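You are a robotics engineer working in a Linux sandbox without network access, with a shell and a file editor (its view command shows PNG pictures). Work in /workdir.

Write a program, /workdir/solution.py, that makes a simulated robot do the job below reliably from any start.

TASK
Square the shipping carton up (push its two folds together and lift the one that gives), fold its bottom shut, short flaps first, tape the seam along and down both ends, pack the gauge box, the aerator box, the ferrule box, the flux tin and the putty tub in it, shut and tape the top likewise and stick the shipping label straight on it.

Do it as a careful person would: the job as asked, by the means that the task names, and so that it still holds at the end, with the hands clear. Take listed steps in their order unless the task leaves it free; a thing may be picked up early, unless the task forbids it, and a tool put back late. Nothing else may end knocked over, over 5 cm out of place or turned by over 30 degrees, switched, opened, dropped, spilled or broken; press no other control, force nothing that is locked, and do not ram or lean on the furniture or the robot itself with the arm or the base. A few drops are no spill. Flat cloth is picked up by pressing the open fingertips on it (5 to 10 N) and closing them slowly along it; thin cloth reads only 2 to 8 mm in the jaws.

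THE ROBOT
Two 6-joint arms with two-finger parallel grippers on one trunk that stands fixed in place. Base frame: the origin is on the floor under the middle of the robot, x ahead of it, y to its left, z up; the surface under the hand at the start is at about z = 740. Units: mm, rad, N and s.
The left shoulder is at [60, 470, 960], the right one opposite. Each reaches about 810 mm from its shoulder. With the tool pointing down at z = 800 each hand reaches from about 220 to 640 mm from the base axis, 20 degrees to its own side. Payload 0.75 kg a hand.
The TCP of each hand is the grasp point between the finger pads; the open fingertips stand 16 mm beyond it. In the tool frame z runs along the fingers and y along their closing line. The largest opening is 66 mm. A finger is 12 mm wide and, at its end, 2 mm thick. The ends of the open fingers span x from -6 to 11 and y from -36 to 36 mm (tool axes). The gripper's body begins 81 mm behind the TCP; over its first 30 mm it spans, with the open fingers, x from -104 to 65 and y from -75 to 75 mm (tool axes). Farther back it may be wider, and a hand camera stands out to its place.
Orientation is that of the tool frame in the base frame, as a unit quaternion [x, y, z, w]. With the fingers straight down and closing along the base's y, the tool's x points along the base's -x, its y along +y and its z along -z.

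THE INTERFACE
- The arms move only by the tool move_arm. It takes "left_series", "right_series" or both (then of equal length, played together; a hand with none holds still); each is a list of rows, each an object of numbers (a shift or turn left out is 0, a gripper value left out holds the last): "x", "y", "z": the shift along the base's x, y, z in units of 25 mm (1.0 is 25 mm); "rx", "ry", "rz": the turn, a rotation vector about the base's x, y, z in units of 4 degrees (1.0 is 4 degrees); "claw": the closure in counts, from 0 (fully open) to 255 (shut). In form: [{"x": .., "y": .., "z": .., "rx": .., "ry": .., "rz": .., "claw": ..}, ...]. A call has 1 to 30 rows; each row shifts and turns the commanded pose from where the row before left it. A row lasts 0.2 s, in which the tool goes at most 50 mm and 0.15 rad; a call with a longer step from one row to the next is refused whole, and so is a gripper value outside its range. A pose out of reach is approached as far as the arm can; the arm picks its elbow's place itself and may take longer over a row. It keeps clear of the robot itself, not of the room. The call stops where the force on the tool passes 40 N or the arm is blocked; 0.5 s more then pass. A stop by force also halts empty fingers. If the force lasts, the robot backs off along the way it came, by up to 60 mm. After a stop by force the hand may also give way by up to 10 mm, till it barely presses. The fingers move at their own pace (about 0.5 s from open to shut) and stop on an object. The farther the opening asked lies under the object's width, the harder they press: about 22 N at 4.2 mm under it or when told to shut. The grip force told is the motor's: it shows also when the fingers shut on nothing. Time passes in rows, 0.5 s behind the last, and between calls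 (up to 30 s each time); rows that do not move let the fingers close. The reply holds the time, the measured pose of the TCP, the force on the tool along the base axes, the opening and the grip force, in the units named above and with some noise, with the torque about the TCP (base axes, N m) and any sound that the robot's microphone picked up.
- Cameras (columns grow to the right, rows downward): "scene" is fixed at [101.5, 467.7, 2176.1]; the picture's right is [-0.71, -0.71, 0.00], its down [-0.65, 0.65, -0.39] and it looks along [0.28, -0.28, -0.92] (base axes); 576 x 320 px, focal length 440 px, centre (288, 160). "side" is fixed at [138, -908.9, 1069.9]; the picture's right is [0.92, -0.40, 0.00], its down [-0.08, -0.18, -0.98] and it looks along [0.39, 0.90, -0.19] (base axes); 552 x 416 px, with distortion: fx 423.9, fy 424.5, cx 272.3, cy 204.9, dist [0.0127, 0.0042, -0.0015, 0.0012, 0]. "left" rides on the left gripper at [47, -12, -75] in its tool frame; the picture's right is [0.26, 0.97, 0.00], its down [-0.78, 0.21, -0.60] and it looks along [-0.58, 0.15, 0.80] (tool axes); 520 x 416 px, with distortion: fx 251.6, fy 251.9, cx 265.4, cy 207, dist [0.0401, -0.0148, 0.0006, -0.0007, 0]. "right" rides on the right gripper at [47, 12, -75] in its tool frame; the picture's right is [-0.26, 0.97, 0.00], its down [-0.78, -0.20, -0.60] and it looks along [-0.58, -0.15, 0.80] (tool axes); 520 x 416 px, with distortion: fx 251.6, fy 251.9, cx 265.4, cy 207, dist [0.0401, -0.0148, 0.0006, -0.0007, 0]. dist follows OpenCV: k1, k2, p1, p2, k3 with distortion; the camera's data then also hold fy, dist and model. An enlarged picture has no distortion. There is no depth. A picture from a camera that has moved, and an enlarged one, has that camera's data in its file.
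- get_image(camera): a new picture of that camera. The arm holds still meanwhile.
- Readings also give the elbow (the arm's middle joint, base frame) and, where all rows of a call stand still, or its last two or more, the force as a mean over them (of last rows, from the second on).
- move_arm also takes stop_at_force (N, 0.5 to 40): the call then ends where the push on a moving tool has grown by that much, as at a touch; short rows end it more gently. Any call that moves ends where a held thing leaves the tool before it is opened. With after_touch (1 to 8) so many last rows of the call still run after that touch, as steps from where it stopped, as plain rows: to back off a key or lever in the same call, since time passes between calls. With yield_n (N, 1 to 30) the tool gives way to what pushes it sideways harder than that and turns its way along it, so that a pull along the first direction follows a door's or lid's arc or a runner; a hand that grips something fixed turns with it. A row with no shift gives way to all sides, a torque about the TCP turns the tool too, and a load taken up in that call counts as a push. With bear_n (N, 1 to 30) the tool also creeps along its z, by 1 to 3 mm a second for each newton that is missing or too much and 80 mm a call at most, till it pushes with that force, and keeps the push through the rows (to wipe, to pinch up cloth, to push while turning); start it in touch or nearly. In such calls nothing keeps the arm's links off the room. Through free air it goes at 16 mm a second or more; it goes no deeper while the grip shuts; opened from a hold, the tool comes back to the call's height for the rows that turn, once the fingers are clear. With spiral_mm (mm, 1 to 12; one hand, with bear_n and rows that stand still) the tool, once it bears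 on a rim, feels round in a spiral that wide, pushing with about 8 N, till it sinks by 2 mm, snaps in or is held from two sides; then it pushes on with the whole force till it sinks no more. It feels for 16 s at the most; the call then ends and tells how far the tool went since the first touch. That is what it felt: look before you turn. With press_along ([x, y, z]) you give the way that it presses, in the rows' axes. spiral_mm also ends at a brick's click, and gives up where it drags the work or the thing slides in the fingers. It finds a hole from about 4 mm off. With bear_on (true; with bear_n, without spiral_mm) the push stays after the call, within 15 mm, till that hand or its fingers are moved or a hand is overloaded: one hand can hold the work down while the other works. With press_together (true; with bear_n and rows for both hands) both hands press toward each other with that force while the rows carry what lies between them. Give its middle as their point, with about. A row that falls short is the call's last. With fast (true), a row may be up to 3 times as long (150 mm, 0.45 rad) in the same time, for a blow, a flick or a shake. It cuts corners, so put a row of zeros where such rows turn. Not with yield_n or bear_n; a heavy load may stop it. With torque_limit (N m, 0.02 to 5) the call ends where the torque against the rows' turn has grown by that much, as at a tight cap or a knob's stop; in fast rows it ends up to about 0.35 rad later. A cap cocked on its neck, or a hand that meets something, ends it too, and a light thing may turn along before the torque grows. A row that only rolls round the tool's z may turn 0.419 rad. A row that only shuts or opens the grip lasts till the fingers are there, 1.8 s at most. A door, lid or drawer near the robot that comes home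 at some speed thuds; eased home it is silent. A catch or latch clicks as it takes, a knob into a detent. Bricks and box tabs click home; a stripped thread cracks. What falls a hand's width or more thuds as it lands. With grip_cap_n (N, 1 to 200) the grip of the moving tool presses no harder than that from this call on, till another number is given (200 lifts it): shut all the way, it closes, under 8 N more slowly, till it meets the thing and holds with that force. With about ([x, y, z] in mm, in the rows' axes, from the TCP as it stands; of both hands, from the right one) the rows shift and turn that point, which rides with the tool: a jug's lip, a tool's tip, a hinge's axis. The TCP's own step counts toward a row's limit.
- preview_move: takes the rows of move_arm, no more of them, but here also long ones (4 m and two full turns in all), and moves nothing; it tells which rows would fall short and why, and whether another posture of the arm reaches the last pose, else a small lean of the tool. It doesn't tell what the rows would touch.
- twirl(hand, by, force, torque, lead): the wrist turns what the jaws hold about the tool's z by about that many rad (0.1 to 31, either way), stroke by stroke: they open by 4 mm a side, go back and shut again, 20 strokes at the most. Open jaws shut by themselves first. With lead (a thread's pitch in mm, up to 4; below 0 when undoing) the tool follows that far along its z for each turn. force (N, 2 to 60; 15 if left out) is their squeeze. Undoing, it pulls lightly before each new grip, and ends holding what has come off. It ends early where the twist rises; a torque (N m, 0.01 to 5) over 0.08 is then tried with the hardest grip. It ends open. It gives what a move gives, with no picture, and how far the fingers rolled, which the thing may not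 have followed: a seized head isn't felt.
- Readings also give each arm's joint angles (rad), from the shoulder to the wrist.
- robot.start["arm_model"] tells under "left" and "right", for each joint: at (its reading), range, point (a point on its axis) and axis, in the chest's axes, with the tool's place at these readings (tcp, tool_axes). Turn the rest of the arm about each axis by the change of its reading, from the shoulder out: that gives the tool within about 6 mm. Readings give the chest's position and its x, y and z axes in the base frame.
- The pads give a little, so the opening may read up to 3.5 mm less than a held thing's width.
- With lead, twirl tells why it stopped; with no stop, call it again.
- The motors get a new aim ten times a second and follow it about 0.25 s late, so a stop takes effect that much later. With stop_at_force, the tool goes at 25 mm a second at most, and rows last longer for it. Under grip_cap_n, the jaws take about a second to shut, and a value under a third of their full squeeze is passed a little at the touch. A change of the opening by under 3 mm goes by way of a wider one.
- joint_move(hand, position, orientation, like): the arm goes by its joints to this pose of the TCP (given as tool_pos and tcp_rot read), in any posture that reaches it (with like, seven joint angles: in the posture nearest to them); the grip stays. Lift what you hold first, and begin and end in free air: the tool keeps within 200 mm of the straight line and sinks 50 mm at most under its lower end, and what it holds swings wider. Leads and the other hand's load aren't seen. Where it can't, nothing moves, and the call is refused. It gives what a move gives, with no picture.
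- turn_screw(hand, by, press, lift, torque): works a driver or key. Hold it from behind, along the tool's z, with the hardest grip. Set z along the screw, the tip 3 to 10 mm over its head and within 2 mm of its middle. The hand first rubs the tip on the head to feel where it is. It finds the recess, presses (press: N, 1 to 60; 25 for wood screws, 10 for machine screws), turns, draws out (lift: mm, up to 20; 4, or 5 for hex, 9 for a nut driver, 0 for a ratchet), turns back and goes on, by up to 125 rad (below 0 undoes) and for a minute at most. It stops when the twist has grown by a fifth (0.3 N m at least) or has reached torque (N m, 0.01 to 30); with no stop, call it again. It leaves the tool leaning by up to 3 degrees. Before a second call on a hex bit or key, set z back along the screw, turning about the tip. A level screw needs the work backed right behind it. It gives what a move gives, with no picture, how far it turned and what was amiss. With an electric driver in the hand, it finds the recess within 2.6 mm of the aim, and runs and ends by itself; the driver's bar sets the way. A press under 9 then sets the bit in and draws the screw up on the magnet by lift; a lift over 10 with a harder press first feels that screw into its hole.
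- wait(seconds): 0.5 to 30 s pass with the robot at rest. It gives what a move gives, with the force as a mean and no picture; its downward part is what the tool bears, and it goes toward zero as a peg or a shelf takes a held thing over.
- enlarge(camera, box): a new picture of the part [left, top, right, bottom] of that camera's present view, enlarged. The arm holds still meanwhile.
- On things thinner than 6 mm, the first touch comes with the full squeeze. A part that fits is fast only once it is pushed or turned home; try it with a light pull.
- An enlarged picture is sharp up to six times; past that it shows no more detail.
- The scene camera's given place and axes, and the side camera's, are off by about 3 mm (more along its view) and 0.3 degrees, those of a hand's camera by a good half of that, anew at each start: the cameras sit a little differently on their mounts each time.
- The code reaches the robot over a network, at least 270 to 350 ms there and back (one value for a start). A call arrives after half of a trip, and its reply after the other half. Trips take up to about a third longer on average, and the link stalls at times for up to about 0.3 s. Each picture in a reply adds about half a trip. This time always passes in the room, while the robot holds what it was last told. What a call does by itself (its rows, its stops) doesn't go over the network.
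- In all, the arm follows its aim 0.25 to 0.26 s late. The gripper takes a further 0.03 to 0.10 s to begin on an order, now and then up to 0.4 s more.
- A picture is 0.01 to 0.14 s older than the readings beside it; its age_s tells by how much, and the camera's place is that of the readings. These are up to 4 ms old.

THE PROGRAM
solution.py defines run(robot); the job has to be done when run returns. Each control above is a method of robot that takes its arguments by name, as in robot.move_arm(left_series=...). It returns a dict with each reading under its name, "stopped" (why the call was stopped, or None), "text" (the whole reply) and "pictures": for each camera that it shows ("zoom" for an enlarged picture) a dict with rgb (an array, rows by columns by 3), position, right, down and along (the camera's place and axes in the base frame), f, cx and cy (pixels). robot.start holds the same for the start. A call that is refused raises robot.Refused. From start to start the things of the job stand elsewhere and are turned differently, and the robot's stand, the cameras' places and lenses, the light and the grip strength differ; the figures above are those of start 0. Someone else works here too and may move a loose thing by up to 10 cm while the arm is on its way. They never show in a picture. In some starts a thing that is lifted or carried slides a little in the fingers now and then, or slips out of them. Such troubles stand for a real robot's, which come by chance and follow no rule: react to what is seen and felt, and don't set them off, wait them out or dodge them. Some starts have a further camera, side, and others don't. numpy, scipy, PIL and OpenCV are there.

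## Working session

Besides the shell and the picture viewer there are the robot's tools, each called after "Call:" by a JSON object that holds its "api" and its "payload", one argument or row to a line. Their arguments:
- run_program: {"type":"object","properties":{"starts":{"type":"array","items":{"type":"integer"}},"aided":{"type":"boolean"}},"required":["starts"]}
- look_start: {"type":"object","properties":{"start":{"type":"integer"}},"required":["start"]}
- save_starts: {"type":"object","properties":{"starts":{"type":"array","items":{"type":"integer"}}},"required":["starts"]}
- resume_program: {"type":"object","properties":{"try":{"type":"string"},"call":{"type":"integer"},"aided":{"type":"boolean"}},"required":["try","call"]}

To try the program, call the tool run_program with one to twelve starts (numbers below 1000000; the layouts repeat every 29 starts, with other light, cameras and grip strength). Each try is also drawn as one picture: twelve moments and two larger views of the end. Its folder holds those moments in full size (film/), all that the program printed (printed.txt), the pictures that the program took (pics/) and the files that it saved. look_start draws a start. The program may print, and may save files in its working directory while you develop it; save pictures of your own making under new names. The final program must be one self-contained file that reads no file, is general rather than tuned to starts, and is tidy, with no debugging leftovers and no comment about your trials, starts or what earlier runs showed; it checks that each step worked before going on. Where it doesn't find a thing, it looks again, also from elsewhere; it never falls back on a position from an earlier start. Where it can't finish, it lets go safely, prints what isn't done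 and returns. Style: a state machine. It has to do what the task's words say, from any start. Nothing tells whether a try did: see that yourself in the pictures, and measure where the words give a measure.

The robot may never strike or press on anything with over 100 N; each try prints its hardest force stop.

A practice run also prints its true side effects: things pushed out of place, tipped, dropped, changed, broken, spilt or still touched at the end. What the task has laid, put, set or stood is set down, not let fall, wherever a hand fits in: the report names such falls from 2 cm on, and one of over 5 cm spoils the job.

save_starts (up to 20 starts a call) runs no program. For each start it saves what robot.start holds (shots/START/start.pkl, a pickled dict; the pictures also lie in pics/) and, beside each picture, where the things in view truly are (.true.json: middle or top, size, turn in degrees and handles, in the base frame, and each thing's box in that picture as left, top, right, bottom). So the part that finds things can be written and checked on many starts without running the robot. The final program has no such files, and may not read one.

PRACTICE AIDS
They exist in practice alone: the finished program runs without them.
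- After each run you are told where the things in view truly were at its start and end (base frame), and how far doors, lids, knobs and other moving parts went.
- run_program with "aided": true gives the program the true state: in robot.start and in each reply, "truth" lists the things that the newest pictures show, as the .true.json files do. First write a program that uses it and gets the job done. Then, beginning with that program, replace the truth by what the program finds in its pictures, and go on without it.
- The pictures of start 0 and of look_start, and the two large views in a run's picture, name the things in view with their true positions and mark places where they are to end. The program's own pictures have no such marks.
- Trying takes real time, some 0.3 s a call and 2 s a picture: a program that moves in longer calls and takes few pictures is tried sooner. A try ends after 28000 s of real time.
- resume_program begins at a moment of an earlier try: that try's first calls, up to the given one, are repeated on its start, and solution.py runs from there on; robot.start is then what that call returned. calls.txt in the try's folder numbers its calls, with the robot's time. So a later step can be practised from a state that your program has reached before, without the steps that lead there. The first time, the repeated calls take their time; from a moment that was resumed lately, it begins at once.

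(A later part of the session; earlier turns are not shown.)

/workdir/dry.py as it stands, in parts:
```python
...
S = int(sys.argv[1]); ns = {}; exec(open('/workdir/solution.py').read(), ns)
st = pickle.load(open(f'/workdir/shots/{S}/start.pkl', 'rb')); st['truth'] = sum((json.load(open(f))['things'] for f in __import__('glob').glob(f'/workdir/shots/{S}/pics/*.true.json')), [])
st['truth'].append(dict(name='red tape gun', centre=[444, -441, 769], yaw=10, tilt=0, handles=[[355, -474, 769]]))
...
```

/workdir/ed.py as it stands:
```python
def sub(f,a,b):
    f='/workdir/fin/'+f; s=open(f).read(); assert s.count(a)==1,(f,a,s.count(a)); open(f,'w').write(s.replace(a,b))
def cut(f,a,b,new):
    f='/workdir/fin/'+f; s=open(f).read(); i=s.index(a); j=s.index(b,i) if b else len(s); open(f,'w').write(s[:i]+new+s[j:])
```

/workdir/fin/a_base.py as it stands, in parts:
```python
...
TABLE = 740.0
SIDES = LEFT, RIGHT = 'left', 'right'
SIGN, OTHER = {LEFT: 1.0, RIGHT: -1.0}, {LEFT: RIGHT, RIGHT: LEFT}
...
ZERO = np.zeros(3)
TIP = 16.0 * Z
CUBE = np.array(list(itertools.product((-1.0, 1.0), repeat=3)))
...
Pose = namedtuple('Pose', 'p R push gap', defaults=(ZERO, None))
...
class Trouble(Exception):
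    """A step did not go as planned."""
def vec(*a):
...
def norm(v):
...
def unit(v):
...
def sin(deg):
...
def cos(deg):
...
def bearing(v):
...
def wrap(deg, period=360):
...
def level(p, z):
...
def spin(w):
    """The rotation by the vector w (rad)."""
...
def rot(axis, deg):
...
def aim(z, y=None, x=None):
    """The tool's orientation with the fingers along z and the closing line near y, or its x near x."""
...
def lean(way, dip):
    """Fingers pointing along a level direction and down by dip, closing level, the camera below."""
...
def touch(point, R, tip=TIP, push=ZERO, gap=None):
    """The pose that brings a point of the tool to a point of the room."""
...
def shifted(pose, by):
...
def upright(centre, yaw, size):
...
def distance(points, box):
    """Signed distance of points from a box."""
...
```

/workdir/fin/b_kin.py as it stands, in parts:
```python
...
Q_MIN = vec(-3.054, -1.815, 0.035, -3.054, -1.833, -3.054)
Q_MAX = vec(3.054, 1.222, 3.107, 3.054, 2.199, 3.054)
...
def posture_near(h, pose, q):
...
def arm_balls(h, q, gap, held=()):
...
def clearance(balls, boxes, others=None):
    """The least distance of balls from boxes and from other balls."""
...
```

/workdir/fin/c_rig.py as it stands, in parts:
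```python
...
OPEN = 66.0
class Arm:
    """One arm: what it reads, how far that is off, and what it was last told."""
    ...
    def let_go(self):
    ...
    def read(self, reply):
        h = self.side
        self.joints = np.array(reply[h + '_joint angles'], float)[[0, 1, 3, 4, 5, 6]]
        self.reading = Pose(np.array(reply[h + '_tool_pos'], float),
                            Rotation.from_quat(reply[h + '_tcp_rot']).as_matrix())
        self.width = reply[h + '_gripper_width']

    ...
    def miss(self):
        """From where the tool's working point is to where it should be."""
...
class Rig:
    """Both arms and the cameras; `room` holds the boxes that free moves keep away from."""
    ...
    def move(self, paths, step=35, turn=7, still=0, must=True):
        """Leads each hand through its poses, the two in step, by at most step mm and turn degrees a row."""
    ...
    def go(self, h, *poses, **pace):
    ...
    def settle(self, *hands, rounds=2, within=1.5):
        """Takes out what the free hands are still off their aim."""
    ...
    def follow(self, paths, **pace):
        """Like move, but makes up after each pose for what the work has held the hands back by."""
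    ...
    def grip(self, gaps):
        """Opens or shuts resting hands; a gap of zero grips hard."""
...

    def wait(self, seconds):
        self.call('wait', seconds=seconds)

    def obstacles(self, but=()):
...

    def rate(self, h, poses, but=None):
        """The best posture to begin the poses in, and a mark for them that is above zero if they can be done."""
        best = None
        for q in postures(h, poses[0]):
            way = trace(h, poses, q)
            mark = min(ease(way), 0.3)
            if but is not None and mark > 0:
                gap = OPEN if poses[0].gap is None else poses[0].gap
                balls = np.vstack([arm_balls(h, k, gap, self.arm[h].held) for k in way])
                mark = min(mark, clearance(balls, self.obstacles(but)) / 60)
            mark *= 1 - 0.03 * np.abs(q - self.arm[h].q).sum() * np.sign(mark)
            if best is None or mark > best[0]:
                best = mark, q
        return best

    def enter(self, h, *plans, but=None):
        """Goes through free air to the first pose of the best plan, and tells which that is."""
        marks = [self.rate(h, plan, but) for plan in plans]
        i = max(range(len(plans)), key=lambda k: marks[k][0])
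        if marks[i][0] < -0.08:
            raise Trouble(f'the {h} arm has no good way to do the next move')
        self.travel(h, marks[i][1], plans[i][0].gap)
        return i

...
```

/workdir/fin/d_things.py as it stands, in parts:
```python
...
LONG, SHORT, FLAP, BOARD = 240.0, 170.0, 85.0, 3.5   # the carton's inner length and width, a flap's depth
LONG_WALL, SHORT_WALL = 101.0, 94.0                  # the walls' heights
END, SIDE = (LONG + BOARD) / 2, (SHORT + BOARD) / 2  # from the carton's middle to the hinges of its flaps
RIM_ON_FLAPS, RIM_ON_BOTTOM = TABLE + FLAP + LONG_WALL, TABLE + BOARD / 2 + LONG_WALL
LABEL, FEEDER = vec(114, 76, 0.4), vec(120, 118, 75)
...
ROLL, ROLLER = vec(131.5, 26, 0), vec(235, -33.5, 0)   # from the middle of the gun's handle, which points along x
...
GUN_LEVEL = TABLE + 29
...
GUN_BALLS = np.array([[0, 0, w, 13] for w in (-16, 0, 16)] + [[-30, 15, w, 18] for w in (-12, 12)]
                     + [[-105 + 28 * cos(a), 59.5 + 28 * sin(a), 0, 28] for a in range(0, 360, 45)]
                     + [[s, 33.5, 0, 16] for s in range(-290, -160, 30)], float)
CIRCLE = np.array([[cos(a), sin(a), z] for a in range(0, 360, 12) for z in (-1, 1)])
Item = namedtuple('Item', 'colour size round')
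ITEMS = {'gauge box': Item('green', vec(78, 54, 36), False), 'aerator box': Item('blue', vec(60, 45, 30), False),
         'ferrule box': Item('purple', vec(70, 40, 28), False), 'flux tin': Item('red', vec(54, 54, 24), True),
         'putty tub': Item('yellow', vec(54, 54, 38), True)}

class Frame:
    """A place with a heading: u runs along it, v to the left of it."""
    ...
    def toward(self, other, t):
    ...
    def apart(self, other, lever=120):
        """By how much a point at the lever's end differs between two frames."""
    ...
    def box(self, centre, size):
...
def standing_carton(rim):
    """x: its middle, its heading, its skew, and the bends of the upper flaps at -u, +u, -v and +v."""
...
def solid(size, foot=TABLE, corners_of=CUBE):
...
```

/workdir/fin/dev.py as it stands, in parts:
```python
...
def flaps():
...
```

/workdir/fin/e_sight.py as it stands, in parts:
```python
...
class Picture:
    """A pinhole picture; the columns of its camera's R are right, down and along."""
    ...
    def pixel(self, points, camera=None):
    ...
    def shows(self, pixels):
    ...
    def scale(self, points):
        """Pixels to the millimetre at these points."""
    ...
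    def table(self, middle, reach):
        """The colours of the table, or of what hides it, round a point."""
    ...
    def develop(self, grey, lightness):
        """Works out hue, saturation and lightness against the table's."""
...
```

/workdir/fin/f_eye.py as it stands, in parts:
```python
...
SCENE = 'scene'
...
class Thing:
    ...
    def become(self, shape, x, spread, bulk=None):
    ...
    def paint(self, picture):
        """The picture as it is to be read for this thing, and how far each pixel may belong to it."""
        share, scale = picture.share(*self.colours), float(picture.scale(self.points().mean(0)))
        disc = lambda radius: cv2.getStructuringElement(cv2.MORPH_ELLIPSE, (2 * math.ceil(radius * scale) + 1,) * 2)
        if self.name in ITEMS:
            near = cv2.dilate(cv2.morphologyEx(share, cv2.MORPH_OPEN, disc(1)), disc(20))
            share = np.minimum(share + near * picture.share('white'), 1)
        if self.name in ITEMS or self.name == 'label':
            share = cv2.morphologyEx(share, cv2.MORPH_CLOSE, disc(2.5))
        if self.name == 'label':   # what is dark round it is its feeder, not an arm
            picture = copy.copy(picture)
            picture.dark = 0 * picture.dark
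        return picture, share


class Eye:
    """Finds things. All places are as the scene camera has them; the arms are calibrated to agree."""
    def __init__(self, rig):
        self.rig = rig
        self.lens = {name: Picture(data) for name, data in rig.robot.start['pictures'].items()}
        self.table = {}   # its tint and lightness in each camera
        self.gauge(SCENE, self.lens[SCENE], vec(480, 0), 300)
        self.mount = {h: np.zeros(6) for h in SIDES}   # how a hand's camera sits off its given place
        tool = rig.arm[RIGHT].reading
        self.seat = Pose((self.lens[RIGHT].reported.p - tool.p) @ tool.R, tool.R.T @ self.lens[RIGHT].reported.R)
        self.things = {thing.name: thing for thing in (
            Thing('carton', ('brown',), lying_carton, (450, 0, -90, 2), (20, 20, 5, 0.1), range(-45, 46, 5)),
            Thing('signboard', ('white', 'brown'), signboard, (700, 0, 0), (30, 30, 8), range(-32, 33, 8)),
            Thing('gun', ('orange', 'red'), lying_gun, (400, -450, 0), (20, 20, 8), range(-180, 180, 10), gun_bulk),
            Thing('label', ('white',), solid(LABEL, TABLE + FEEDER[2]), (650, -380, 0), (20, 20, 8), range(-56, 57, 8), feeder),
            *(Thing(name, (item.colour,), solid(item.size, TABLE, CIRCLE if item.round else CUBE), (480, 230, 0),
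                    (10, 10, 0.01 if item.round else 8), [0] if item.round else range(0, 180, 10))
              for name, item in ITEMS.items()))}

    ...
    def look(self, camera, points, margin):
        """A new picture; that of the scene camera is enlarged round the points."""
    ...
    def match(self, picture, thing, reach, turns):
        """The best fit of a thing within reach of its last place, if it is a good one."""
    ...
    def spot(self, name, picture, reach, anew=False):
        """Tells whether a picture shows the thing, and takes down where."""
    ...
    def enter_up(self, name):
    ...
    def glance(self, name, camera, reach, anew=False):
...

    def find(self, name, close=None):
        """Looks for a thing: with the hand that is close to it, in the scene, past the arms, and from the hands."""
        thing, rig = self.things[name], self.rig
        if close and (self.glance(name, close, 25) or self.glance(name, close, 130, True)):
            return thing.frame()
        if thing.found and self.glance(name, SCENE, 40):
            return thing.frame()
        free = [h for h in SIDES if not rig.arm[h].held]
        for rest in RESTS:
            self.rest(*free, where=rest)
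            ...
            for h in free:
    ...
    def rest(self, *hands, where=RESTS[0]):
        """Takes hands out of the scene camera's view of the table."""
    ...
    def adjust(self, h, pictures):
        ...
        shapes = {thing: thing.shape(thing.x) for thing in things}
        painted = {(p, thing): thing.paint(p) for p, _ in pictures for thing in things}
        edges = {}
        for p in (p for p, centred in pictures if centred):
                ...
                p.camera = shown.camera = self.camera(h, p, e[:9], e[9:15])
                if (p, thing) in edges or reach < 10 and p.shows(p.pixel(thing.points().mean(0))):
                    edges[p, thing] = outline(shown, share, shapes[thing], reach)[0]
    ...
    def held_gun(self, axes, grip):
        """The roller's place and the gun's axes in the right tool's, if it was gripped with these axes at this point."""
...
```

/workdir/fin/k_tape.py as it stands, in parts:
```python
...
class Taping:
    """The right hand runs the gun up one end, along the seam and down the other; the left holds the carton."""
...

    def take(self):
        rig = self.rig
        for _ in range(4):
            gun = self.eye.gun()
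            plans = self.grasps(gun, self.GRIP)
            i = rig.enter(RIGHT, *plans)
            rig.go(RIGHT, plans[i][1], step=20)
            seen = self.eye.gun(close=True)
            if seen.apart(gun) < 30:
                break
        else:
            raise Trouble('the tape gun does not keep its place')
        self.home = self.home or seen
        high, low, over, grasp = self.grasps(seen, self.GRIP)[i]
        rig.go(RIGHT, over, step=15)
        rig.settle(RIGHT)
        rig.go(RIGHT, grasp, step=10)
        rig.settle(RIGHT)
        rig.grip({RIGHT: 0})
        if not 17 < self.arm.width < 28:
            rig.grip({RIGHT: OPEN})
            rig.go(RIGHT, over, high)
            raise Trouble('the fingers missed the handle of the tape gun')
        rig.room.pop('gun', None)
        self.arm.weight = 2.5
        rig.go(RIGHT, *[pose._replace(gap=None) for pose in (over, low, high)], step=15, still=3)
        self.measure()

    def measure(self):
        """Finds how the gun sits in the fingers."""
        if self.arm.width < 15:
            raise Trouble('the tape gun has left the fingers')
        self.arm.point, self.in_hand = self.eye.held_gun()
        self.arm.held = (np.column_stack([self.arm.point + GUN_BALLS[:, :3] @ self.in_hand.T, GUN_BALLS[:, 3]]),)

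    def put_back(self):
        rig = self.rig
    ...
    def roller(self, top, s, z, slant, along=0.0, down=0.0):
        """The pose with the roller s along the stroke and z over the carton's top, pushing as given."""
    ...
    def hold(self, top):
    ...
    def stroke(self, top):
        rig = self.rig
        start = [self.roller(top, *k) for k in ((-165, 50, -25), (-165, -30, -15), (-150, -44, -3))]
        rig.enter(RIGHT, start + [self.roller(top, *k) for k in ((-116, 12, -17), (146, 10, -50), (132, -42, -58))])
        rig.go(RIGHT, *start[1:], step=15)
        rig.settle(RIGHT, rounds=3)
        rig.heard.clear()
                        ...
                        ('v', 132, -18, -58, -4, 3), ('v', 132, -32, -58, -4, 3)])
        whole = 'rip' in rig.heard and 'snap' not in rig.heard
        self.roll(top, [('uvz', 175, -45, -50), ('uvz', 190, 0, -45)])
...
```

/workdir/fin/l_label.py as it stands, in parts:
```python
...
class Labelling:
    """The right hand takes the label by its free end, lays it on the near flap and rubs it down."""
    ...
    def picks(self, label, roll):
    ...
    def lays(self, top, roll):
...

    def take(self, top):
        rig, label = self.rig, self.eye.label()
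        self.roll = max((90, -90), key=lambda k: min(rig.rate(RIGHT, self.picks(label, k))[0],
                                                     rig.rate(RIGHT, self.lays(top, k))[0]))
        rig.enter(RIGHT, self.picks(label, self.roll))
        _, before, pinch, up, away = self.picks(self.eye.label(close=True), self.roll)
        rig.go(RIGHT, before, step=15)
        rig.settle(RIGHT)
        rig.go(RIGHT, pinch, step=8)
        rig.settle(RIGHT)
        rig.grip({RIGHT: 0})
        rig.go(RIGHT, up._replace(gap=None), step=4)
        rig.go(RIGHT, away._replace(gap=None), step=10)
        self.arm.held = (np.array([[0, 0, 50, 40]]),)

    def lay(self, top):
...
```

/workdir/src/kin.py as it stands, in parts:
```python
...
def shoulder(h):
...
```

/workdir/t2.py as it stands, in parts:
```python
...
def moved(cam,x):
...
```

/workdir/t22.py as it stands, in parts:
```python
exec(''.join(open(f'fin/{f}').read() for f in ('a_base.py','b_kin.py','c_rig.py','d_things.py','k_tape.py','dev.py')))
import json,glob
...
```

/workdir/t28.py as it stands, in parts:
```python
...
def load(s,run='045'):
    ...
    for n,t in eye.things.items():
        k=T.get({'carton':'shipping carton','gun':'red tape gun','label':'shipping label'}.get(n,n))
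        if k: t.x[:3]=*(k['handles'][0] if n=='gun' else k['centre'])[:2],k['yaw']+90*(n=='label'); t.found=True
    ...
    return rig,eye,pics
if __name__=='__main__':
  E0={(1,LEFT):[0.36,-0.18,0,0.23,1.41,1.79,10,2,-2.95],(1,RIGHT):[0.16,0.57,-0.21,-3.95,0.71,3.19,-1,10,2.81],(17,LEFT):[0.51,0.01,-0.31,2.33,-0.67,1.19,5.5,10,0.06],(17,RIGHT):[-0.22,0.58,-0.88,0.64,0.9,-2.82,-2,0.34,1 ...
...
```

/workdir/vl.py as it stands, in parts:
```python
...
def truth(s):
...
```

```bash
cd /workdir; cat > fin/g_items.py <<'E'


# ---------------------------------------------------------------- the five items

PACKING_PLACE = Frame(vec(390, 50, TABLE), 0)
FLOOR = TABLE + 2 * BOARD
# Where each item goes in the carton (along, across, height of its foot); the hand's body has to fit between the flaps.
SLOTS = {'gauge box': (-40, 33, 0), 'aerator box': (30, 38, 0), 'ferrule box': (30, -33, 0),
         'flux tin': (-40, 30, 36), 'putty tub': (-40, -42, 0)}
Grasp = namedtuple('Grasp', 'R cost')   # the hand's orientation in the item's axes


class Packing:
    """Sets the items aside, where the left hand reaches them from straight above, and later into the carton."""

    PADS = vec(2, 0, 8)
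    REACH = 578   # of the left hand pointing down, from its shoulder

    def __init__(self, rig, eye):
        self.rig, self.eye = rig, eye
        self.foot = dict.fromkeys(ITEMS, TABLE)   # the height that each item stands at
        self.extent = None                        # of the part of the table that the items were found on
        self.holding, self.packed = {}, []

    def place(self, name):
        return self.eye.things[name].frame(self.foot[name])

    def take_down(self, name, at):
        item, thing = ITEMS[name], self.eye.things[name]
        self.foot[name] = at.origin[2]
        thing.become(solid(item.size, at.origin[2], CIRCLE if item.round else CUBE), (*at.origin[:2], at.yaw), thing.spread)
        self.eye.enter_up(name)

    def hand(self, name, at, R, back=0, up=0, gap=None):
        R = rot(Z, at.yaw) @ R
        return touch(at.at(0, 0, ITEMS[name].size[2] - 8 + up) - back * R[:, 2], R, self.PADS, gap=gap)

    def grasps(self, name, tilts):
        item = ITEMS[name]
        play = [0] + [side * off for off in (12, 24) for side in (1, -1) if item.size[1] / cos(off) < 52]
        yaws = [(a, 0) for a in range(0, 360, 30)] if item.round else [(a, off) for a in (0, 180) for off in play]
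        return sorted((Grasp(rot(Z, a + off) @ rot(Y, tilt) @ aim(-Z, x=X), abs(tilt) / 600 + abs(off) / 200)
                       for a, off in yaws for tilt in tilts if len(tilts) > 1 or not off), key=lambda grasp: grasp.cost)

    def approach(self, name, at, R):
        gap = min(OPEN, ITEMS[name].size[1] + 22)
        return [self.hand(name, at, R, 40, 60, gap), self.hand(name, at, R, 15, 25, gap), self.hand(name, at, R, gap=gap)]

    def choose(self, h, name, tilts):
        """The mark of the best grasp, above zero if it can be done, and that grasp."""
        marks = []
        for grasp in self.grasps(name, tilts):
            mark = self.rig.rate(h, self.approach(name, self.place(name), grasp.R), (name, 'table'), 4)[0]
            marks.append((mark, min(mark, 0.12) - grasp.cost * (mark > 0), grasp.R))
        mark, _, R = max(marks, key=lambda entry: (entry[0] > 0, entry[1] + 0.1 * entry[0]))
        return mark, R

    def pick(self, h, name, tilts):
        """Lifts an item; tells whether the hand could get at it."""
        rig, eye = self.rig, self.eye
        for attempt in range(4):
            eye.find(name)
            expected, (mark, R) = self.place(name), self.choose(h, name, tilts)
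            if mark < -0.05:
                return False
            rig.enter(h, self.approach(name, expected, R))
            rig.settle(h, rounds=1, within=0)
            if (eye.glance(name, h, 25) or attempt == 2) and self.place(name).apart(expected, 40) < 15:
                break
        else:
            raise Trouble(f'the {name} does not keep its place')
        _, over, down = self.approach(name, self.place(name), R)
        rig.go(h, over, step=20)
        rig.settle(h)
        rig.go(h, down, step=8, still=1)
        rig.settle(h, rounds=1)
        if not rig.clasp(h, ITEMS[name].size[1]):
            rig.grip({h: OPEN})
            rig.go(h, shifted(down, 90 * Z)._replace(gap=None))
            raise Trouble(f'the fingers missed the {name}')
        at, size = self.place(name), ITEMS[name].size
        if not ITEMS[name].round:
            R = rot(Z, -wrap(bearing(R[:, 1]) - 90, 180)) @ R
        self.holding[h] = name, R
        rig.room.pop(name, None)
        reach = size[0] / 2 - size[2] / 2
        centres = [(self.PADS + vec(k * reach, 0, 8 - size[2] / 2) @ R) for k in (-1, 0, 1)]
        rig.arm[h].held, rig.arm[h].weight = (np.column_stack([centres, [max(size[1:]) / 2] * 3]),), 1.0
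        rig.go(h, shifted(down, 70 * Z)._replace(gap=None), step=15)
        self.check(h)
        return True

    def check(self, h):
        name = self.holding[h][0]
        if not self.rig.holds(h, ITEMS[name].size[1]):
            del self.holding[h]
            self.rig.arm[h].let_go()
            raise Trouble(f'the {name} has slipped out of the fingers')

    def put(self, h, at, *way):
        """Sets the held item down at a place, by way of some poses, and goes back that way."""
        rig, (name, R) = self.rig, self.holding[h]
        rig.go(h, *way, self.hand(name, at, R, up=22), step=15)
        rig.settle(h)
        self.check(h)
        rig.go(h, self.hand(name, at, R, up=0.5), step=6, still=2)
        rig.grip({h: min(OPEN, ITEMS[name].size[1] + 9)})
        del self.holding[h]
        rig.arm[h].let_go()
        rig.go(h, self.hand(name, at, R, 10, 25), *way[::-1], step=20)
        self.take_down(name, at)

    def handy(self, p, spare=0):
        """Whether a place is off the carton's ground and under the left hand."""
        return p[1] >= 285 + spare - max(0, p[0] - 540) and norm((p - shoulder(LEFT))[:2]) <= self.REACH - spare

    def spots(self, name):
        """Free and handy places for an item, the best first."""
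        (near, _), (_, left) = self.extent
        size, boxes = ITEMS[name].size, self.rig.obstacles((name, 'table', 'trunk'))
        outline = CIRCLE[::2] if ITEMS[name].round else np.array([[i, j, 0] for i in (-1, -0.5, 0, 0.5, 1) for j in (-1, 0, 1)])
        found = []
        for x, y, yaw in itertools.product(np.arange(near, 640, 12), np.arange(max(left + 25, 292), 220, -12), (90, 0)):
            at = Frame(vec(x, y, TABLE), yaw)
            if self.handy(at.origin, 6):
                points = at.at(0, 0, 3) + (outline * size * (0.5, 0.5, 0)) @ rot(Z, yaw).T
                room = min(distance(points, box).min() for box in boxes)
                found.append((min(room, 24) - 0.02 * min(room, 150) + 0.05 * min(y, 360) - 3 * (yaw == 0), room, at))
        return [at for _, room, at in sorted(found, key=lambda entry: -entry[0]) if room > 4]

    def set_aside(self, h, spots):
        """Puts what a hand holds down at the first of the spots that it gets to."""
        rig, (name, R) = self.rig, self.holding[h]
        held, rig.arm[h].held = rig.arm[h].held, ()
        turned = (Frame(at.origin, at.yaw + turn) for at in spots for turn in range(0, 360, 45 if ITEMS[name].round else 180))
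        plans = ((at, [self.hand(name, at, R, up=up, gap=ITEMS[name].size[1] + 9) for up in (70, 0)]) for at in turned)
        at = next((at for at, plan in plans if rig.rate(h, plan, ('table',), 4)[0] > 0.02), None)
        rig.arm[h].held = held
        if at is None:
            raise Trouble(f'there is no room to set the {name} down')
        high = self.hand(name, at, R, up=75)
        rig.enter(h, [high, self.hand(name, at, R)])
        self.put(h, at, high)

    def fetch(self, name):
        """Brings an item to a handy place; the right hand passes on, over the flat carton, what is out of the left's reach."""
        tilts = (0, 15, -15, 30, -30, 42, -42, 52, -52)
        if not self.pick(LEFT, name, tilts):
            carton = self.eye.things['carton']
            if carton.shape is not lying_carton or not self.pick(RIGHT, name, tilts):
                raise Trouble(f'no hand can get at the {name}')
            on = [Frame(carton.frame().at(i, j, 13), yaw) for i in range(-70, 200, 30) for j in (-60, -20, 20) for yaw in (50, 0, 90)]
            self.set_aside(RIGHT, sorted(on, key=lambda at: norm(at.origin - vec(390, 20, TABLE))))
            self.eye.rest(RIGHT)
            if not self.pick(LEFT, name, tilts):
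                raise Trouble(f'the left hand cannot get at the {name}')
        self.set_aside(LEFT, self.spots(name))

    def clear(self, lane):
        """Moves aside every item that is not handy, or is in the lane that a hand needs."""
        places = np.array([self.eye.find(name).origin[:2] for name in ITEMS])
        self.extent = self.extent or (places.min(0), places.max(0))
        self.rig.room['lane'] = [lane]
        for _ in range(2 * len(ITEMS)):
            astray = [name for name in ITEMS if not self.handy(self.place(name).origin) or self.foot[name] > TABLE
                      or distance(self.eye.things[name].points(), lane).min() < 0]
            if not astray:
                break
            self.fetch(min(astray, key=lambda name: norm(self.place(name).origin - shoulder(LEFT))))
        del self.rig.room['lane']
        if astray:
            raise Trouble('the items do not stay where they are put')

    def pack(self, name):
        rig, (i, j, z) = self.rig, SLOTS[name]
        if LEFT not in self.holding and not self.pick(LEFT, name, (0,)):
            self.fetch(name)
            return
        carton = self.eye.find('carton')
        R, way = self.holding[LEFT][1], None
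        yaw = carton.yaw + math.copysign(90, j) - bearing(R[:, 0])
        at = Frame(carton.at(i, j, FLOOR - TABLE + z), yaw)
        way = [self.hand(name, Frame(carton.at(i * k, j * (k + 0.2 * (k < 0.5)), up), yaw), R)
               for k, up in ((0.4, 235 - ITEMS[name].size[2] / 2), (0.8, FLOOR - TABLE + z + 48))]
        rig.enter(LEFT, way + [self.hand(name, at, R)])
        rig.settle(LEFT, rounds=1)
        self.put(LEFT, at, *way)
        self.packed.append(name)
        rig.room.pop(name)
E
cat > fin/h_square.py <<'E'


# ---------------------------------------------------------------- squaring the carton up

STANDING_PLACE = Frame(vec(380, -30, TABLE), -90)
FOLDING_PLACE = Frame(vec(405, -95, TABLE), -28)


def pinch(h, centre, axes, skew, bend, along, slant, roll, back=0, gap=None):
    """The fingers on a short bottom flap, which they bend outward; axes: along the carton, to its top, across it."""
    a, t, w = axes.T
    b, out = a * cos(skew) + w * sin(skew), (w * cos(skew) - a * sin(skew)) * SIGN[h]
    hinge = centre - SIGN[h] * LONG / 2 * a + BOARD / 2 * out + along * b - SHORT_WALL / 2 * t
    R = aim((t * cos(bend[1]) - out * sin(bend[1])) * cos(slant) - b * sin(slant), x=-b * roll)
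    return Pose(hinge + 62 * (out * sin(bend[0]) - t * cos(bend[0])) - back * R[:, 2], R, ZERO, gap)


class Squaring:
    """Opens the flat carton between the hands, stands it bottom up and bends its corners till it stays square."""

    def __init__(self, rig, eye):
        self.rig, self.eye, self.carton = rig, eye, eye.things['carton']
        self.force = 9

    def stop(self, at, dip, j=0, out=0, up=0, push=ZERO):
        """The shut left hand against the fold that stays down."""
        return touch(at.at(-LONG / 2 - 2 - out, j, 2 + up), aim(at.u * cos(dip) - Z * sin(dip), x=at.v), (2.5, 0, 16), push, 0)

    def fork(self, at, dip, j=0, out=0, up=0, push=ZERO, opened=2, r=SHORT):
        """The open right hand against the fold that gives."""
        wall, off = at.u * cos(opened) + Z * sin(opened), at.u * sin(opened) - Z * cos(opened)
        point = at.at(LONG / 2 + out, j, 4 + up) + r * wall + 4 * min(1, opened / 40) * off
        return touch(point, aim(-at.u * cos(dip) - Z * sin(dip), x=at.u), (-4, 0, 10), push, OPEN)

    def clamps(self, h, at, goal):
        """Ways for a hand to get at its fold and to go with it."""
        hand = self.stop if h == LEFT else self.fork
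        for dip, j in itertools.product((75, 62, 50, 86), (0, -45, 45, -90)):
            yield [hand(at, dip, j, 6, 90), hand(at, dip, j, 9, 12), hand(at, dip, j, 9),
                   *(hand(k, dip, j, push=4 * SIGN[h] * k.u - 1.5 * Z) for k in (at, Frame(at.toward(goal, 0.3).origin, at.yaw), goal)),
                   hand(goal, dip, j, 10, 3), hand(goal, dip, j, 10, 90)]

    def lane(self):
        """The room that the left hand needs beside the flat carton."""
        return self.carton.frame().box((-LONG / 2 - 20, 0, 20), (70, 70, 60))

    def opening(self, at):
        force = self.force
        start = [self.fork(at, 60, out=15, up=90), self.fork(at, 60, out=15, up=20), self.fork(at, 60, out=10),
                 self.fork(at, 60, push=-4 * at.u)]
        lift = [self.fork(at, dip, push=-k * force * at.u, opened=a)
                for k, a, dip in ((0.7, 3, 62), (1, 4, 66), (1, 6, 72), (1, 8, 76), (0.9, 12, 76))]
        arc = [self.fork(at, np.interp(a, (12, 38), (76, 45)), opened=a, r=np.interp(a, (30, 60), (SHORT, 158)),
                         push=-np.interp(a, (18, 38, 70, 100), (6, 2, 3, 5)) * unit(at.u * (LONG + SHORT * cos(a)) + Z * SHORT * sin(a)))
               for a in (18, 28, 38, 50, 62, 72, 82, 92, 102)]
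        return start, lift, arc

    def site(self):
        """The nearest to the best place for opening the carton that has room for it."""
        rig, now = self.rig, self.carton.frame()
        boxes = rig.obstacles(('carton', 'table', 'trunk'))
        rim = np.array([[i, j, 8] for i in range(-125, 301, 25) for j in (-137, -68, 0, 68, 137)])
        cost = lambda at: abs(at.origin[0] - 480) + 0.3 * abs(at.origin[1] + 40) + 3 * abs(at.yaw + 90) - 25 * (at is now)
        sites = [now] + [Frame(vec(x, y, TABLE), yaw) for x in range(495, 400, -15) for y in range(-70, 81, 30) for yaw in (-90, -97, -83)]
        for at in sorted(sites, key=cost):
            if min(distance(at.origin + rim @ rot(Z, at.yaw).T, box).min() for box in boxes) > (2 if at is now else 10):
                start, lift, arc = self.opening(at)
                plans = {RIGHT: start + lift + arc, LEFT: [self.stop(at, 50, out=10, up=90), self.stop(at, 50)]}
                if all(rig.rate(h, plan, ('carton', 'table'))[0] > 0 for h, plan in plans.items()):
                    return at
        raise Trouble('there is no room to open the carton')

    def slide(self, goal):
        """Takes the flat carton to a place between the two hands."""
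        rig, at = self.rig, self.carton.frame()
        plans = {}
        for h in SIDES:
            ways = list(self.clamps(h, at, goal))
            plans[h] = ways[rig.enter(h, *ways, but=('carton', 'table'), bias=0.004)]
        part = lambda i, k: {h: plan[i:k] for h, plan in plans.items()}
        self.confirm(at)
        rig.move(part(1, 2), step=20)
        rig.settle(*SIDES)
        rig.move(part(2, 4), step=6, still=1)
        rig.move(part(4, 6), step=12, turn=3, still=1)
        self.carton.x[:3] = *goal.origin[:2], goal.yaw
        self.eye.enter_up('carton')
        rig.move(part(6, 8), step=15)

    def confirm(self, at):
        """Makes sure, with the hands over it, that the carton has not been moved."""
        if not self.eye.glance('carton', SCENE, 120) or self.carton.frame().apart(at) > 12:
            raise Trouble('the carton is no longer where it was')

    def open(self):
        """Pushes the folds together, lifts the one that gives past upright and holds it there till the creases set."""
        rig, at = self.rig, self.carton.frame()
        start, lift, arc = self.opening(at)
        rig.enter(LEFT, [self.stop(at, 50, out=10, up=90), self.stop(at, 50)])
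        if self.carton.x[3] > 10:
            opened = self.carton.x[3]
            start, lift = [self.fork(at, 45, out=25, up=up, opened=opened, r=160) for up in (90, 20, 0)], []
            arc = arc[np.searchsorted((18, 28, 38, 50, 62, 72, 82, 92), opened):]
        rig.enter(RIGHT, start + lift + arc)
        self.confirm(at)
        rig.move({LEFT: self.stop(at, 50, out=10, up=15), RIGHT: start[1]}, step=20)
        rig.settle(*SIDES)
        rig.go(LEFT, self.stop(at, 50, out=10, push=-2 * Z), self.stop(at, 50, out=-1, push=2 * at.u - 2 * Z), step=6)
        rig.go(LEFT, self.stop(at, 50, out=-1, push=8 * at.u - 18 * Z), step=10, still=1)
        rig.go(RIGHT, *start[2:], step=6, still=1)
        if lift:
            rig.go(RIGHT, *lift, step=5, turn=2, still=1)
        rig.go(RIGHT, *arc, step=10, still=1)
        rig.wait(12)
        back = [self.fork(at, 45, opened=a, r=150) for a in (85, 70, 55)] + [self.fork(at, 45, opened=42, r=160)]
        rig.move({RIGHT: back, LEFT: self.stop(at, 50, push=-4 * Z)}, step=12)
        self.force = min(self.force + 4, 17)
        self.carton.become(lying_carton, (*at.origin[:2], at.yaw, 58), (20, 20, 5, 15))
        self.eye.enter_up('carton')
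        rig.move({RIGHT: [shifted(back[-1], 40 * at.u + 20 * Z), shifted(back[-1], 60 * at.u + 130 * Z)],
                  LEFT: [self.stop(at, 50, out=15, up=15), self.stop(at, 50, out=50, up=150)]})

    def turned(self, h, start, k, hold, skew=None, lift=15, **more):
        """A hand's pose when the carton is at k on its way from lying to standing."""
        at, opened = start
        skew = np.interp(k, (0.3, 0.6, 1), (opened, max(opened, 70), 90)) if skew is None else skew
        turn = wrap(STANDING_PLACE.yaw - at.yaw) * k - 0.9 * max(0, skew - max(90, opened))
        axes = rot(Z, turn) @ rot(at.u, -90 * k) @ rot(Z, at.yaw)
        height = lift + (FLAP + LONG_WALL / 2) * sin(90 * k) + (BOARD + SHORT / 2 * sin(skew)) * cos(90 * k)
        centre = at.at(SHORT / 2 * cos(opened), 0) * (1 - k) + STANDING_PLACE.origin * k + height * Z
        return pinch(h, centre, axes, skew, more.pop('bend', [15 + 5 * k * SIGN[h]] * 2), 25, *hold, **more)

    def stand(self):
        """Takes the half-open carton by its short bottom flaps, tips it up, overbends its corners and sets it down."""
        rig = self.rig
        start, holds = (self.carton.frame(), self.carton.x[3]), {}

        def reach(h, hold):
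            first = lambda back: self.turned(h, start, 0, hold, lift=0, bend=(0, 12), back=back, gap=56)
            return [shifted(first(50), 70 * Z), first(50), first(0)]

        def both(*steps, **more):
            return {h: [self.turned(h, start, k, holds[h], skew, **more) for k, skew in steps] for h in SIDES}

        up, over = [(k, None) for k in (0, 0.15, 0.3, 0.5, 0.7, 0.85, 1)], [(1, skew) for skew in (102, 115, 128, 141)]
        for h in SIDES:
            options = list(itertools.product((0, 10, 20, 30, -10), (1, -1)))
            plans = [reach(h, hold) + [self.turned(h, start, k, hold, skew) for k, skew in up + over] for hold in options]
            holds[h] = options[rig.enter(h, *plans, but=('carton',))]
        self.confirm(start[0])
        rig.move({h: reach(h, holds[h])[1] for h in SIDES}, step=20)
        rig.settle(*SIDES)
        rig.move({h: reach(h, holds[h])[2] for h in SIDES}, step=10, still=1)
        rig.move(both((0, None), lift=0, bend=(6, 12), gap=0), step=3, still=3)
        if not all(rig.holds(h, BOARD) for h in SIDES):
            raise Trouble('the fingers missed a flap')
        for h in SIDES:
            rig.arm[h].weight = 0.7
        rig.move(both(*up), step=15, turn=5)
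        self.carton.become(standing_carton(RIM_ON_FLAPS), (*STANDING_PLACE.origin[:2], STANDING_PLACE.yaw, 88, -5, -5, 0, 0),
                           (20, 20, 6, 8, 6, 6, 3, 3))
        rig.move(both(*over), step=15, turn=5)
        rig.wait(12)
        rig.move(both(*over[::-1], (1, 90)), step=15, turn=5)
        self.release(both((1, 90), lift=-2))

    def release(self, poses):
        rig = self.rig
        for h in SIDES:
            rig.arm[h].weight = 0.0
        rig.move(poses, step=5, still=1)
        rig.grip(dict.fromkeys(SIDES, 45))
        self.eye.enter_up('carton')
        rig.move({h: shifted(rig.arm[h].goal, -55 * rig.arm[h].goal.R[:, 2])._replace(gap=None) for h in SIDES}, step=15)

    def place(self):
        """Takes the standing carton by its short flaps to the place for folding, and squares it on the way."""
        rig, (at, skew), holds = self.rig, (self.carton.frame(), self.carton.x[3]), {}

        def pose(h, k, hold, lift=0, bend=1.0, skewed=None, **more):
            frame, lean_out = at.toward(FOLDING_PLACE, k), hold[0] * (0.7 + 0.3 * k)
            return pinch(h, frame.at(0, 0, FLAP + LONG_WALL / 2 + lift), np.column_stack([frame.u, -Z, frame.v]),
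                         skew + (90 - skew) * k if skewed is None else skewed, (lean_out * bend, lean_out), 0, *hold[1:], **more)

        def plan(h, hold):
            return [pose(h, 0, hold, bend=0.3, back=back, gap=OPEN) for back in (75, 45, 0)] + [pose(h, k, hold, 12) for k in (0, 0.5, 1)]

        for h in SIDES:
            options = list(itertools.product((15, 5, 22), (-10, -20, 0), (1, -1)))
            holds[h] = options[rig.enter(h, *(plan(h, hold) for hold in options), but=('carton',), bias=0.002)]
        part = lambda i, k: {h: plan(h, holds[h])[i:k] for h in SIDES}
        rig.move(part(1, 2), step=20)
        rig.settle(*SIDES)
        rig.move(part(2, 3), step=10)
        rig.grip(dict.fromkeys(SIDES, 0))
        if not all(rig.holds(h, BOARD) for h in SIDES):
            raise Trouble('the fingers missed a flap')
        rig.move(part(3, 6), step=12, turn=4)
        rig.settle(*SIDES, rounds=1)
        self.carton.x[:4] = *FOLDING_PLACE.origin[:2], FOLDING_PLACE.yaw, 88
        self.release({h: pose(h, 1, holds[h], -2) for h in SIDES})
E
cat > fin/i_fold.py <<'E'


# ---------------------------------------------------------------- folding the flaps

class Folding:
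    """Card springs back by about a third, so the short flaps are bent far past shut before the long ones go over them."""

    # Bend of a short flap, how far from its hinge it is pushed, and how hard.
    ARC = ((0, 64, 1), (25, 62, 4), (50, 56, 5), (72, 46, 7), (92, 36, 9))

    def __init__(self, rig, eye):
        self.rig, self.eye, self.carton = rig, eye, eye.things['carton']

    def pin(self, top, d, z, push=ZERO):
        """The left fingertips on the near short flap, d inward of its hinge."""
        return touch(top.at(d - END, 42, z), lean(top.u, 45), (9, 0, 16), push, 10)

    def straddle(self, top, end, d, z, gap=OPEN, push=ZERO):
        """The right fingers astride an end wall, the inner one d inward of the hinge."""
        return touch(top.at(end * (END - d + gap / 2), 28, z), lean(top.v, 65), (2, 0, 16), push, gap)

    def long(self, top, h, bend, r=60, force=0, out=0):
        """A hand against the outside of the long flap on its side."""
        inward = -SIGN[h] * top.v
        off = Z * sin(bend) - inward * cos(bend)
        point = top.origin - SIDE * inward + r * (Z * cos(bend) + inward * sin(bend)) + (2 + out) * off
        if h == LEFT:
            return touch(point - 45 * top.u + 8 * cos(bend) * off, lean(top.u, 45), (9 * sin(bend), 0, 16), -force * off, 0)
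        return touch(point - 55 * top.u, lean(top.v, 45), (6 * sin(bend), 0, 16), -force * off, 40)

    def shorts(self, top):
        """Folds both short flaps, squeezes the far one and leaves the left hand holding the near one down."""
        rig = self.rig
        arc = [(r * sin(a) - 3 * cos(a), r * cos(a) - 2, f * cos(a), f * sin(a)) for a, r, f in self.ARC]
        longs = lambda h: [self.long(top, h, -15, out=20), self.long(top, h, 90)]
        rig.enter(RIGHT, [self.straddle(top, 1, -28, 140), self.straddle(top, 1, -28, 62), self.straddle(top, 1, 37, -33)])
        rig.enter(LEFT, [self.pin(top, -50, 140), self.pin(top, -18, 62), self.pin(top, 25, -10), *longs(LEFT)])
        rig.move({LEFT: [self.pin(top, -40, 100), self.pin(top, -20, 62)], RIGHT: self.straddle(top, 1, -28, 62)})
        rig.settle(*SIDES)
        rig.follow({LEFT: [self.pin(top, d, z, f * top.u - g * Z) for d, z, f, g in arc],
                    RIGHT: [self.straddle(top, 1, d - max(0, z - 36) / 3, z, push=-f * top.u - g * Z) for d, z, f, g in arc]}, step=12)
        rig.go(LEFT, self.pin(top, 28, -12, -16 * Z), step=6)
        self.squeeze(top, 1)

    def squeeze(self, top, end):
        """Presses a short flap down to the inside of its wall, and holds it till the crease sets."""
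        rig, out = self.rig, end * top.u
        rig.follow({RIGHT: [self.straddle(top, end, 37, -18, push=3 * out - 7 * Z),
                            self.straddle(top, end, 37, -33, push=4 * out - 5 * Z)]}, step=8)
        rig.follow({RIGHT: [self.straddle(top, end, 30, -33, 44, -4 * Z), self.straddle(top, end, 19, -33, 20, -3 * Z)]},
                   step=3, still=1)
        rig.wait(12)
        rig.go(RIGHT, *(self.straddle(top, end, 37, z) for z in (-33, 20, 125)), step=15)

    def unpin(self, top):
        self.rig.go(LEFT, self.pin(top, 20, 8), self.pin(top, -30, 45), self.pin(top, -30, 110), step=20)

    def longs(self, top, *hands, force=9):
        """Folds the long flaps on these hands' sides and keeps pressing them."""
        rig = self.rig
        ready = {h: self.long(top, h, min(self.carton.x[7 if h == LEFT else 6], 0), out=20) for h in hands}
        rig.move({h: [shifted(pose, 65 * Z), pose] for h, pose in ready.items()}, step=25)
        rig.settle(*hands)
        steps = ((0, 60, 2), (15, 60, 5), (30, 60, 6), (45, 60, 6), (60, 60, 6), (75, 58, 7), (90, 55, force))
        rig.move({h: [self.long(top, h, *step) for step in steps] for h in hands}, step=8, still=1)

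    def finish(self, top):
        rig = self.rig
        if max(rig.arm[h].miss()[2] for h in SIDES) > 12 or min(rig.arm[h].miss()[2] for h in SIDES) < -12:
            raise Trouble('the long flaps do not lie flat')
        rig.wait(12)
        rig.move({h: [self.long(top, h, 70, force=3), self.long(top, h, 45), self.long(top, h, 35),
                      shifted(self.long(top, h, 35), 60 * Z)] for h in SIDES}, step=12)
        self.carton.x[4:] = 80, 85, 54, 54
        self.eye.enter_up('carton')

    def bottom(self, top):
        """The empty carton is light, so both short flaps are set for good and the long ones pushed against each other."""
        rig = self.rig
        self.shorts(top)
        self.unpin(top)
        rig.go(LEFT, self.pin(top, -90, 130)._replace(p=self.pin(top, -90, 130).p + 90 * top.v))
        rig.go(RIGHT, self.straddle(top, -1, 37, 125), self.straddle(top, -1, 37, 40))
        rig.settle(RIGHT)
        self.squeeze(top, -1)
        rig.go(RIGHT, shifted(self.long(top, RIGHT, 0, out=20), 65 * Z))
        self.longs(top, *SIDES)
        self.finish(top)

    def top(self, top):
        """The items are under the near short flap, so it is held down till one long flap lies over it."""
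        self.shorts(top)
        self.longs(top, RIGHT, force=16)
        self.unpin(top)
        self.longs(top, LEFT)
        self.finish(top)

    def splay(self, top):
        """Bends the long flaps outward, to let the hand in."""
        rig = self.rig

        def pose(h, bend, clear=0, up=0, force=0):
            out = SIGN[h] * top.v
            on = out * cos(bend) - Z * sin(bend)
            point = top.origin + (SIDE + 55 * sin(bend)) * out + (55 * cos(bend) + 2 + up) * Z - (clear + 18 * cos(bend)) * on
            return touch(point, aim(-Z * sin(70) - out * cos(70), x=-out), TIP, force * on, 0)

        for h in SIDES:
            rig.enter(h, [pose(h, 0, -40, 80), pose(h, 0, 15, 70), pose(h, 0, 15), pose(h, 98)])
        rig.move({h: pose(h, 0, 15, 55) for h in SIDES})
        rig.settle(*SIDES)
        rig.move({h: [pose(h, 0, 15)] + [pose(h, a, force=min(5, a / 6)) for a in (0, 20, 40, 60, 80, 98)] for h in SIDES}, step=10)
        rig.wait(3)
        rig.move({h: [pose(h, 70), pose(h, 40), pose(h, 35, up=100)] for h in SIDES}, step=20)
        self.carton.x[6:], self.carton.spread = -52, (20, 20, 6, 2, 3, 3, 10, 10)
        self.eye.enter_up('carton')
E
cat > fin/j_turn.py <<'E'


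# ---------------------------------------------------------------- turning the carton over and carrying it

class Carrying:
    """Holds the carton between the open fingertips of both hands, pressed on its long walls."""

    WALL = SIDE + BOARD / 2

    def __init__(self, rig, eye):
        self.rig, self.eye, self.carton = rig, eye, eye.things['carton']

    def turn_over(self):
        rig, at = self.rig, self.carton.frame(RIM_ON_FLAPS - LONG_WALL / 2 - 15)
        goal = Frame(level(PACKING_PLACE.origin, RIM_ON_BOTTOM - LONG_WALL / 2 + 15), PACKING_PLACE.yaw)

        def pose(h, k, way, roll, force=9, out=0, up=0):
            frame = at.toward(goal, k)
            turn, dip, off = rot(frame.v, way * 180 * k), 35 * cos(180 * k), SIGN[h] * frame.v
            R = aim(-off * cos(dip) - turn @ Z * sin(dip), y=roll * turn @ frame.u)
            corner = 2.5 + 8.5 * np.clip(-4 * R[:, 0] @ off, -1, 1)
            point = frame.at(0, SIGN[h] * (self.WALL + out), up + 80 * max(0, sin(180 * k)) ** 0.5)
            return touch(point, R, (corner, 0, 16), -force * off, OPEN)

        def plan(h, *how):
            return ([pose(h, 0, *how, 0, 60, 120), pose(h, 0, *how, 0, 40, 20), pose(h, 0, *how, 0, 12), pose(h, 0, *how, 0),
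                     pose(h, 0, *how), pose(h, 0, *how, up=30)] + [pose(h, k / 12, *how) for k in range(1, 12)]
                    + [pose(h, 1, *how, up=25), pose(h, 1, *how), pose(h, 1, *how, 0, 10), pose(h, 1, *how, 0, 40, 40),
                       pose(h, 1, *how, 0, 60, 170)])

        marks = {(h, way, roll): rig.rate(h, plan(h, way, roll), ('carton',))[0] for h in SIDES for way in (1, -1) for roll in (1, -1)}
        way = max((1, -1), key=lambda k: min(max(marks[h, k, 1], marks[h, k, -1]) for h in SIDES))
        plans = {h: plan(h, way, max((1, -1), key=lambda roll: marks[h, way, roll])) for h in SIDES}
        part = lambda i, k: {h: plans[h][i:k] for h in SIDES}
        for h in SIDES:
            rig.enter(h, plans[h])
        rig.move(part(1, 3))
        rig.settle(*SIDES)
        rig.move(part(3, 5), step=5, still=1)
        rig.move(part(5, -4), step=15, turn=5)
        rig.move(part(-4, -3), step=5, still=1)
        self.carton.become(standing_carton(RIM_ON_BOTTOM), (*goal.origin[:2], goal.yaw, 90, 0, 0, 0, 0), (20, 20, 6, 2, 4, 4, 4, 4))
        self.eye.enter_up('carton')
        rig.move(part(-3, None), step=15)

    def carry(self, goal, height):
        """Takes the standing carton to a place; long flaps that hang outward are pushed up first."""
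        rig, at = self.rig, self.carton.frame(height)
        splayed = self.carton.x[6:].min() < -35

        def pose(h, k, force=0, out=0, up=0):
            frame = at.toward(Frame(level(goal.origin, height), goal.yaw), k)
            off = SIGN[h] * frame.v
            return touch(frame.at(0, SIGN[h] * (self.WALL + out), up), lean(-off, 32), (-6, 0, 16), -force * off, OPEN)

        def both(*steps):
            return {h: [pose(h, *step) for step in steps] for h in SIDES}

        for h, plan in both((0, 0, 100, 150), (0, 0, 90, 62), (0,), (1,), (1, 0, 80, 150)).items():
            rig.enter(h, plan)
        if splayed:
            rig.move(both((0, 0, 90, 62)))
            rig.move(both((0, 0, 45, 70), (0, 3, 20, 90), (0, 6, -4, 100)), step=10, still=5)
            self.carton.x[6:] = -15
        rig.move(both((0, 0, 50, 80), (0, 0, 30, 10), (0, 0, 12)), step=15)
        rig.settle(*SIDES, rounds=1)
        rig.move(both((0,), (0, 11)), step=5, still=1)
        rig.move(both((0, 11, 0, 10), (1, 11, 0, 10), (1, 11, 0, -3)), step=12, turn=4, still=1)
        self.carton.x[:3] = *goal.origin[:2], goal.yaw
        self.eye.enter_up('carton')
        rig.move(both((1, 0, 10), (1, 0, 60, 40), (1, 0, 80, 150)), step=15)
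E
cat > fin/y_job.py <<'E'


# ---------------------------------------------------------------- the job

class Job:
    """Each state looks at how things stand, does its part and names the next state."""

    TRIES = 4

    def __init__(self, robot):
        self.rig = rig = Rig(robot)
        self.eye = eye = Eye(rig)
        self.carton = eye.things['carton']
        self.packing, self.squaring, self.folding = Packing(rig, eye), Squaring(rig, eye), Folding(rig, eye)
        self.carrying, self.taping, self.labelling = Carrying(rig, eye), Taping(rig, eye), Labelling(rig, eye)
        self.rim, self.calibrated = RIM_ON_FLAPS, set()

    def survey(self):
        rig, eye = self.rig, self.eye
        rig.room['unseen'] = [upright((600, 0, TABLE), 0, (700, 1300, 200))]
        eye.rest(*SIDES)
        del rig.room['unseen']
        for names, middle, reach in ((('signboard', 'gun', 'carton', 'label'), (500, 0), 700), (ITEMS, (480, 200), 330)):
            picture = eye.look(SCENE, np.array([[*middle, TABLE]]), reach)
            for name in names:
                eye.spot(name, picture, 330)
        for name, thing in eye.things.items():
            if thing.found:
                eye.glance(name, SCENE, 30)
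        return 'calibrate'

    def calibrate(self):
        for h in SIDES:
            if h not in self.calibrated:
                self.eye.calibrate(h)
                self.calibrated.add(h)
        for name, thing in self.eye.things.items():
            if not thing.found:
                self.eye.find(name)
        return 'clear'

    def clear(self):
        self.eye.find('carton')
        self.packing.clear(self.squaring.lane())
        return 'slide'

    def slide(self):
        self.eye.rest(*SIDES)
        at, site = self.eye.find('carton'), self.squaring.site()
        if site.apart(at) < 5:
            return 'square'
        self.squaring.slide(site)
        return 'slide'

    def square(self):
        self.squaring.open()
        self.eye.find('carton')
        if self.carton.x[3] < 48:
            raise Trouble('the carton has not opened')
        return 'stand'

    def stand(self):
        self.squaring.stand()
        return 'place'

    def place(self):
        self.eye.rest(*SIDES)
        if self.eye.find('carton').apart(FOLDING_PLACE) < 25:
            return 'fold'
        self.squaring.place()
        return 'place'

    def fold(self):
        self.eye.rest(*SIDES)
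        self.eye.find('carton')
        (self.folding.bottom if self.rim == RIM_ON_FLAPS else self.folding.top)(self.carton.frame(self.rim))
        return 'tape'

    def tape(self):
        self.eye.rest(*SIDES)
        self.taping.take()
        self.eye.find('carton')
        top = self.carton.frame(self.rim + BOARD / 2)
        self.taping.hold(top)
        whole = self.taping.stroke(top)
        self.carton.x[4:] = 90
        self.eye.enter_up('carton')
        self.taping.put_back()
        return 'turn' if self.rim == RIM_ON_FLAPS else 'label'

    def turn(self):
        self.eye.rest(*SIDES)
        self.eye.find('carton')
        self.carrying.turn_over()
        self.rim = RIM_ON_BOTTOM
        return 'splay'

    def splay(self):
        self.eye.rest(*SIDES)
        self.eye.find('carton')
        self.folding.splay(self.carton.frame(self.rim))
        self.eye.rest(*SIDES)
        return 'pack'

    def pack(self):
        left = [name for name in SLOTS if name not in self.packing.packed]
        if not left:
            return 'carry'
        self.packing.pack(left[0])
        return 'pack'

    def carry(self):
        self.eye.rest(*SIDES)
        if self.eye.find('carton').apart(FOLDING_PLACE) < 30:
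            return 'fold'
        self.carrying.carry(FOLDING_PLACE, self.rim - 40)
        return 'carry'

    def label(self):
        self.eye.rest(*SIDES)
        self.eye.find('carton')
        self.labelling.take(self.carton.frame(self.rim + BOARD / 2))
        self.eye.find('carton')
        self.labelling.lay(self.carton.frame(self.rim + BOARD / 2))
        self.eye.rest(*SIDES)
        return None

    def run(self, state='survey'):
        while state:
            state = getattr(self, state)()
E
python3 - <<'E'
from ed import *
sub('c_rig.py','''    def wait(self, seconds):''','''    def holds(self, h, width):
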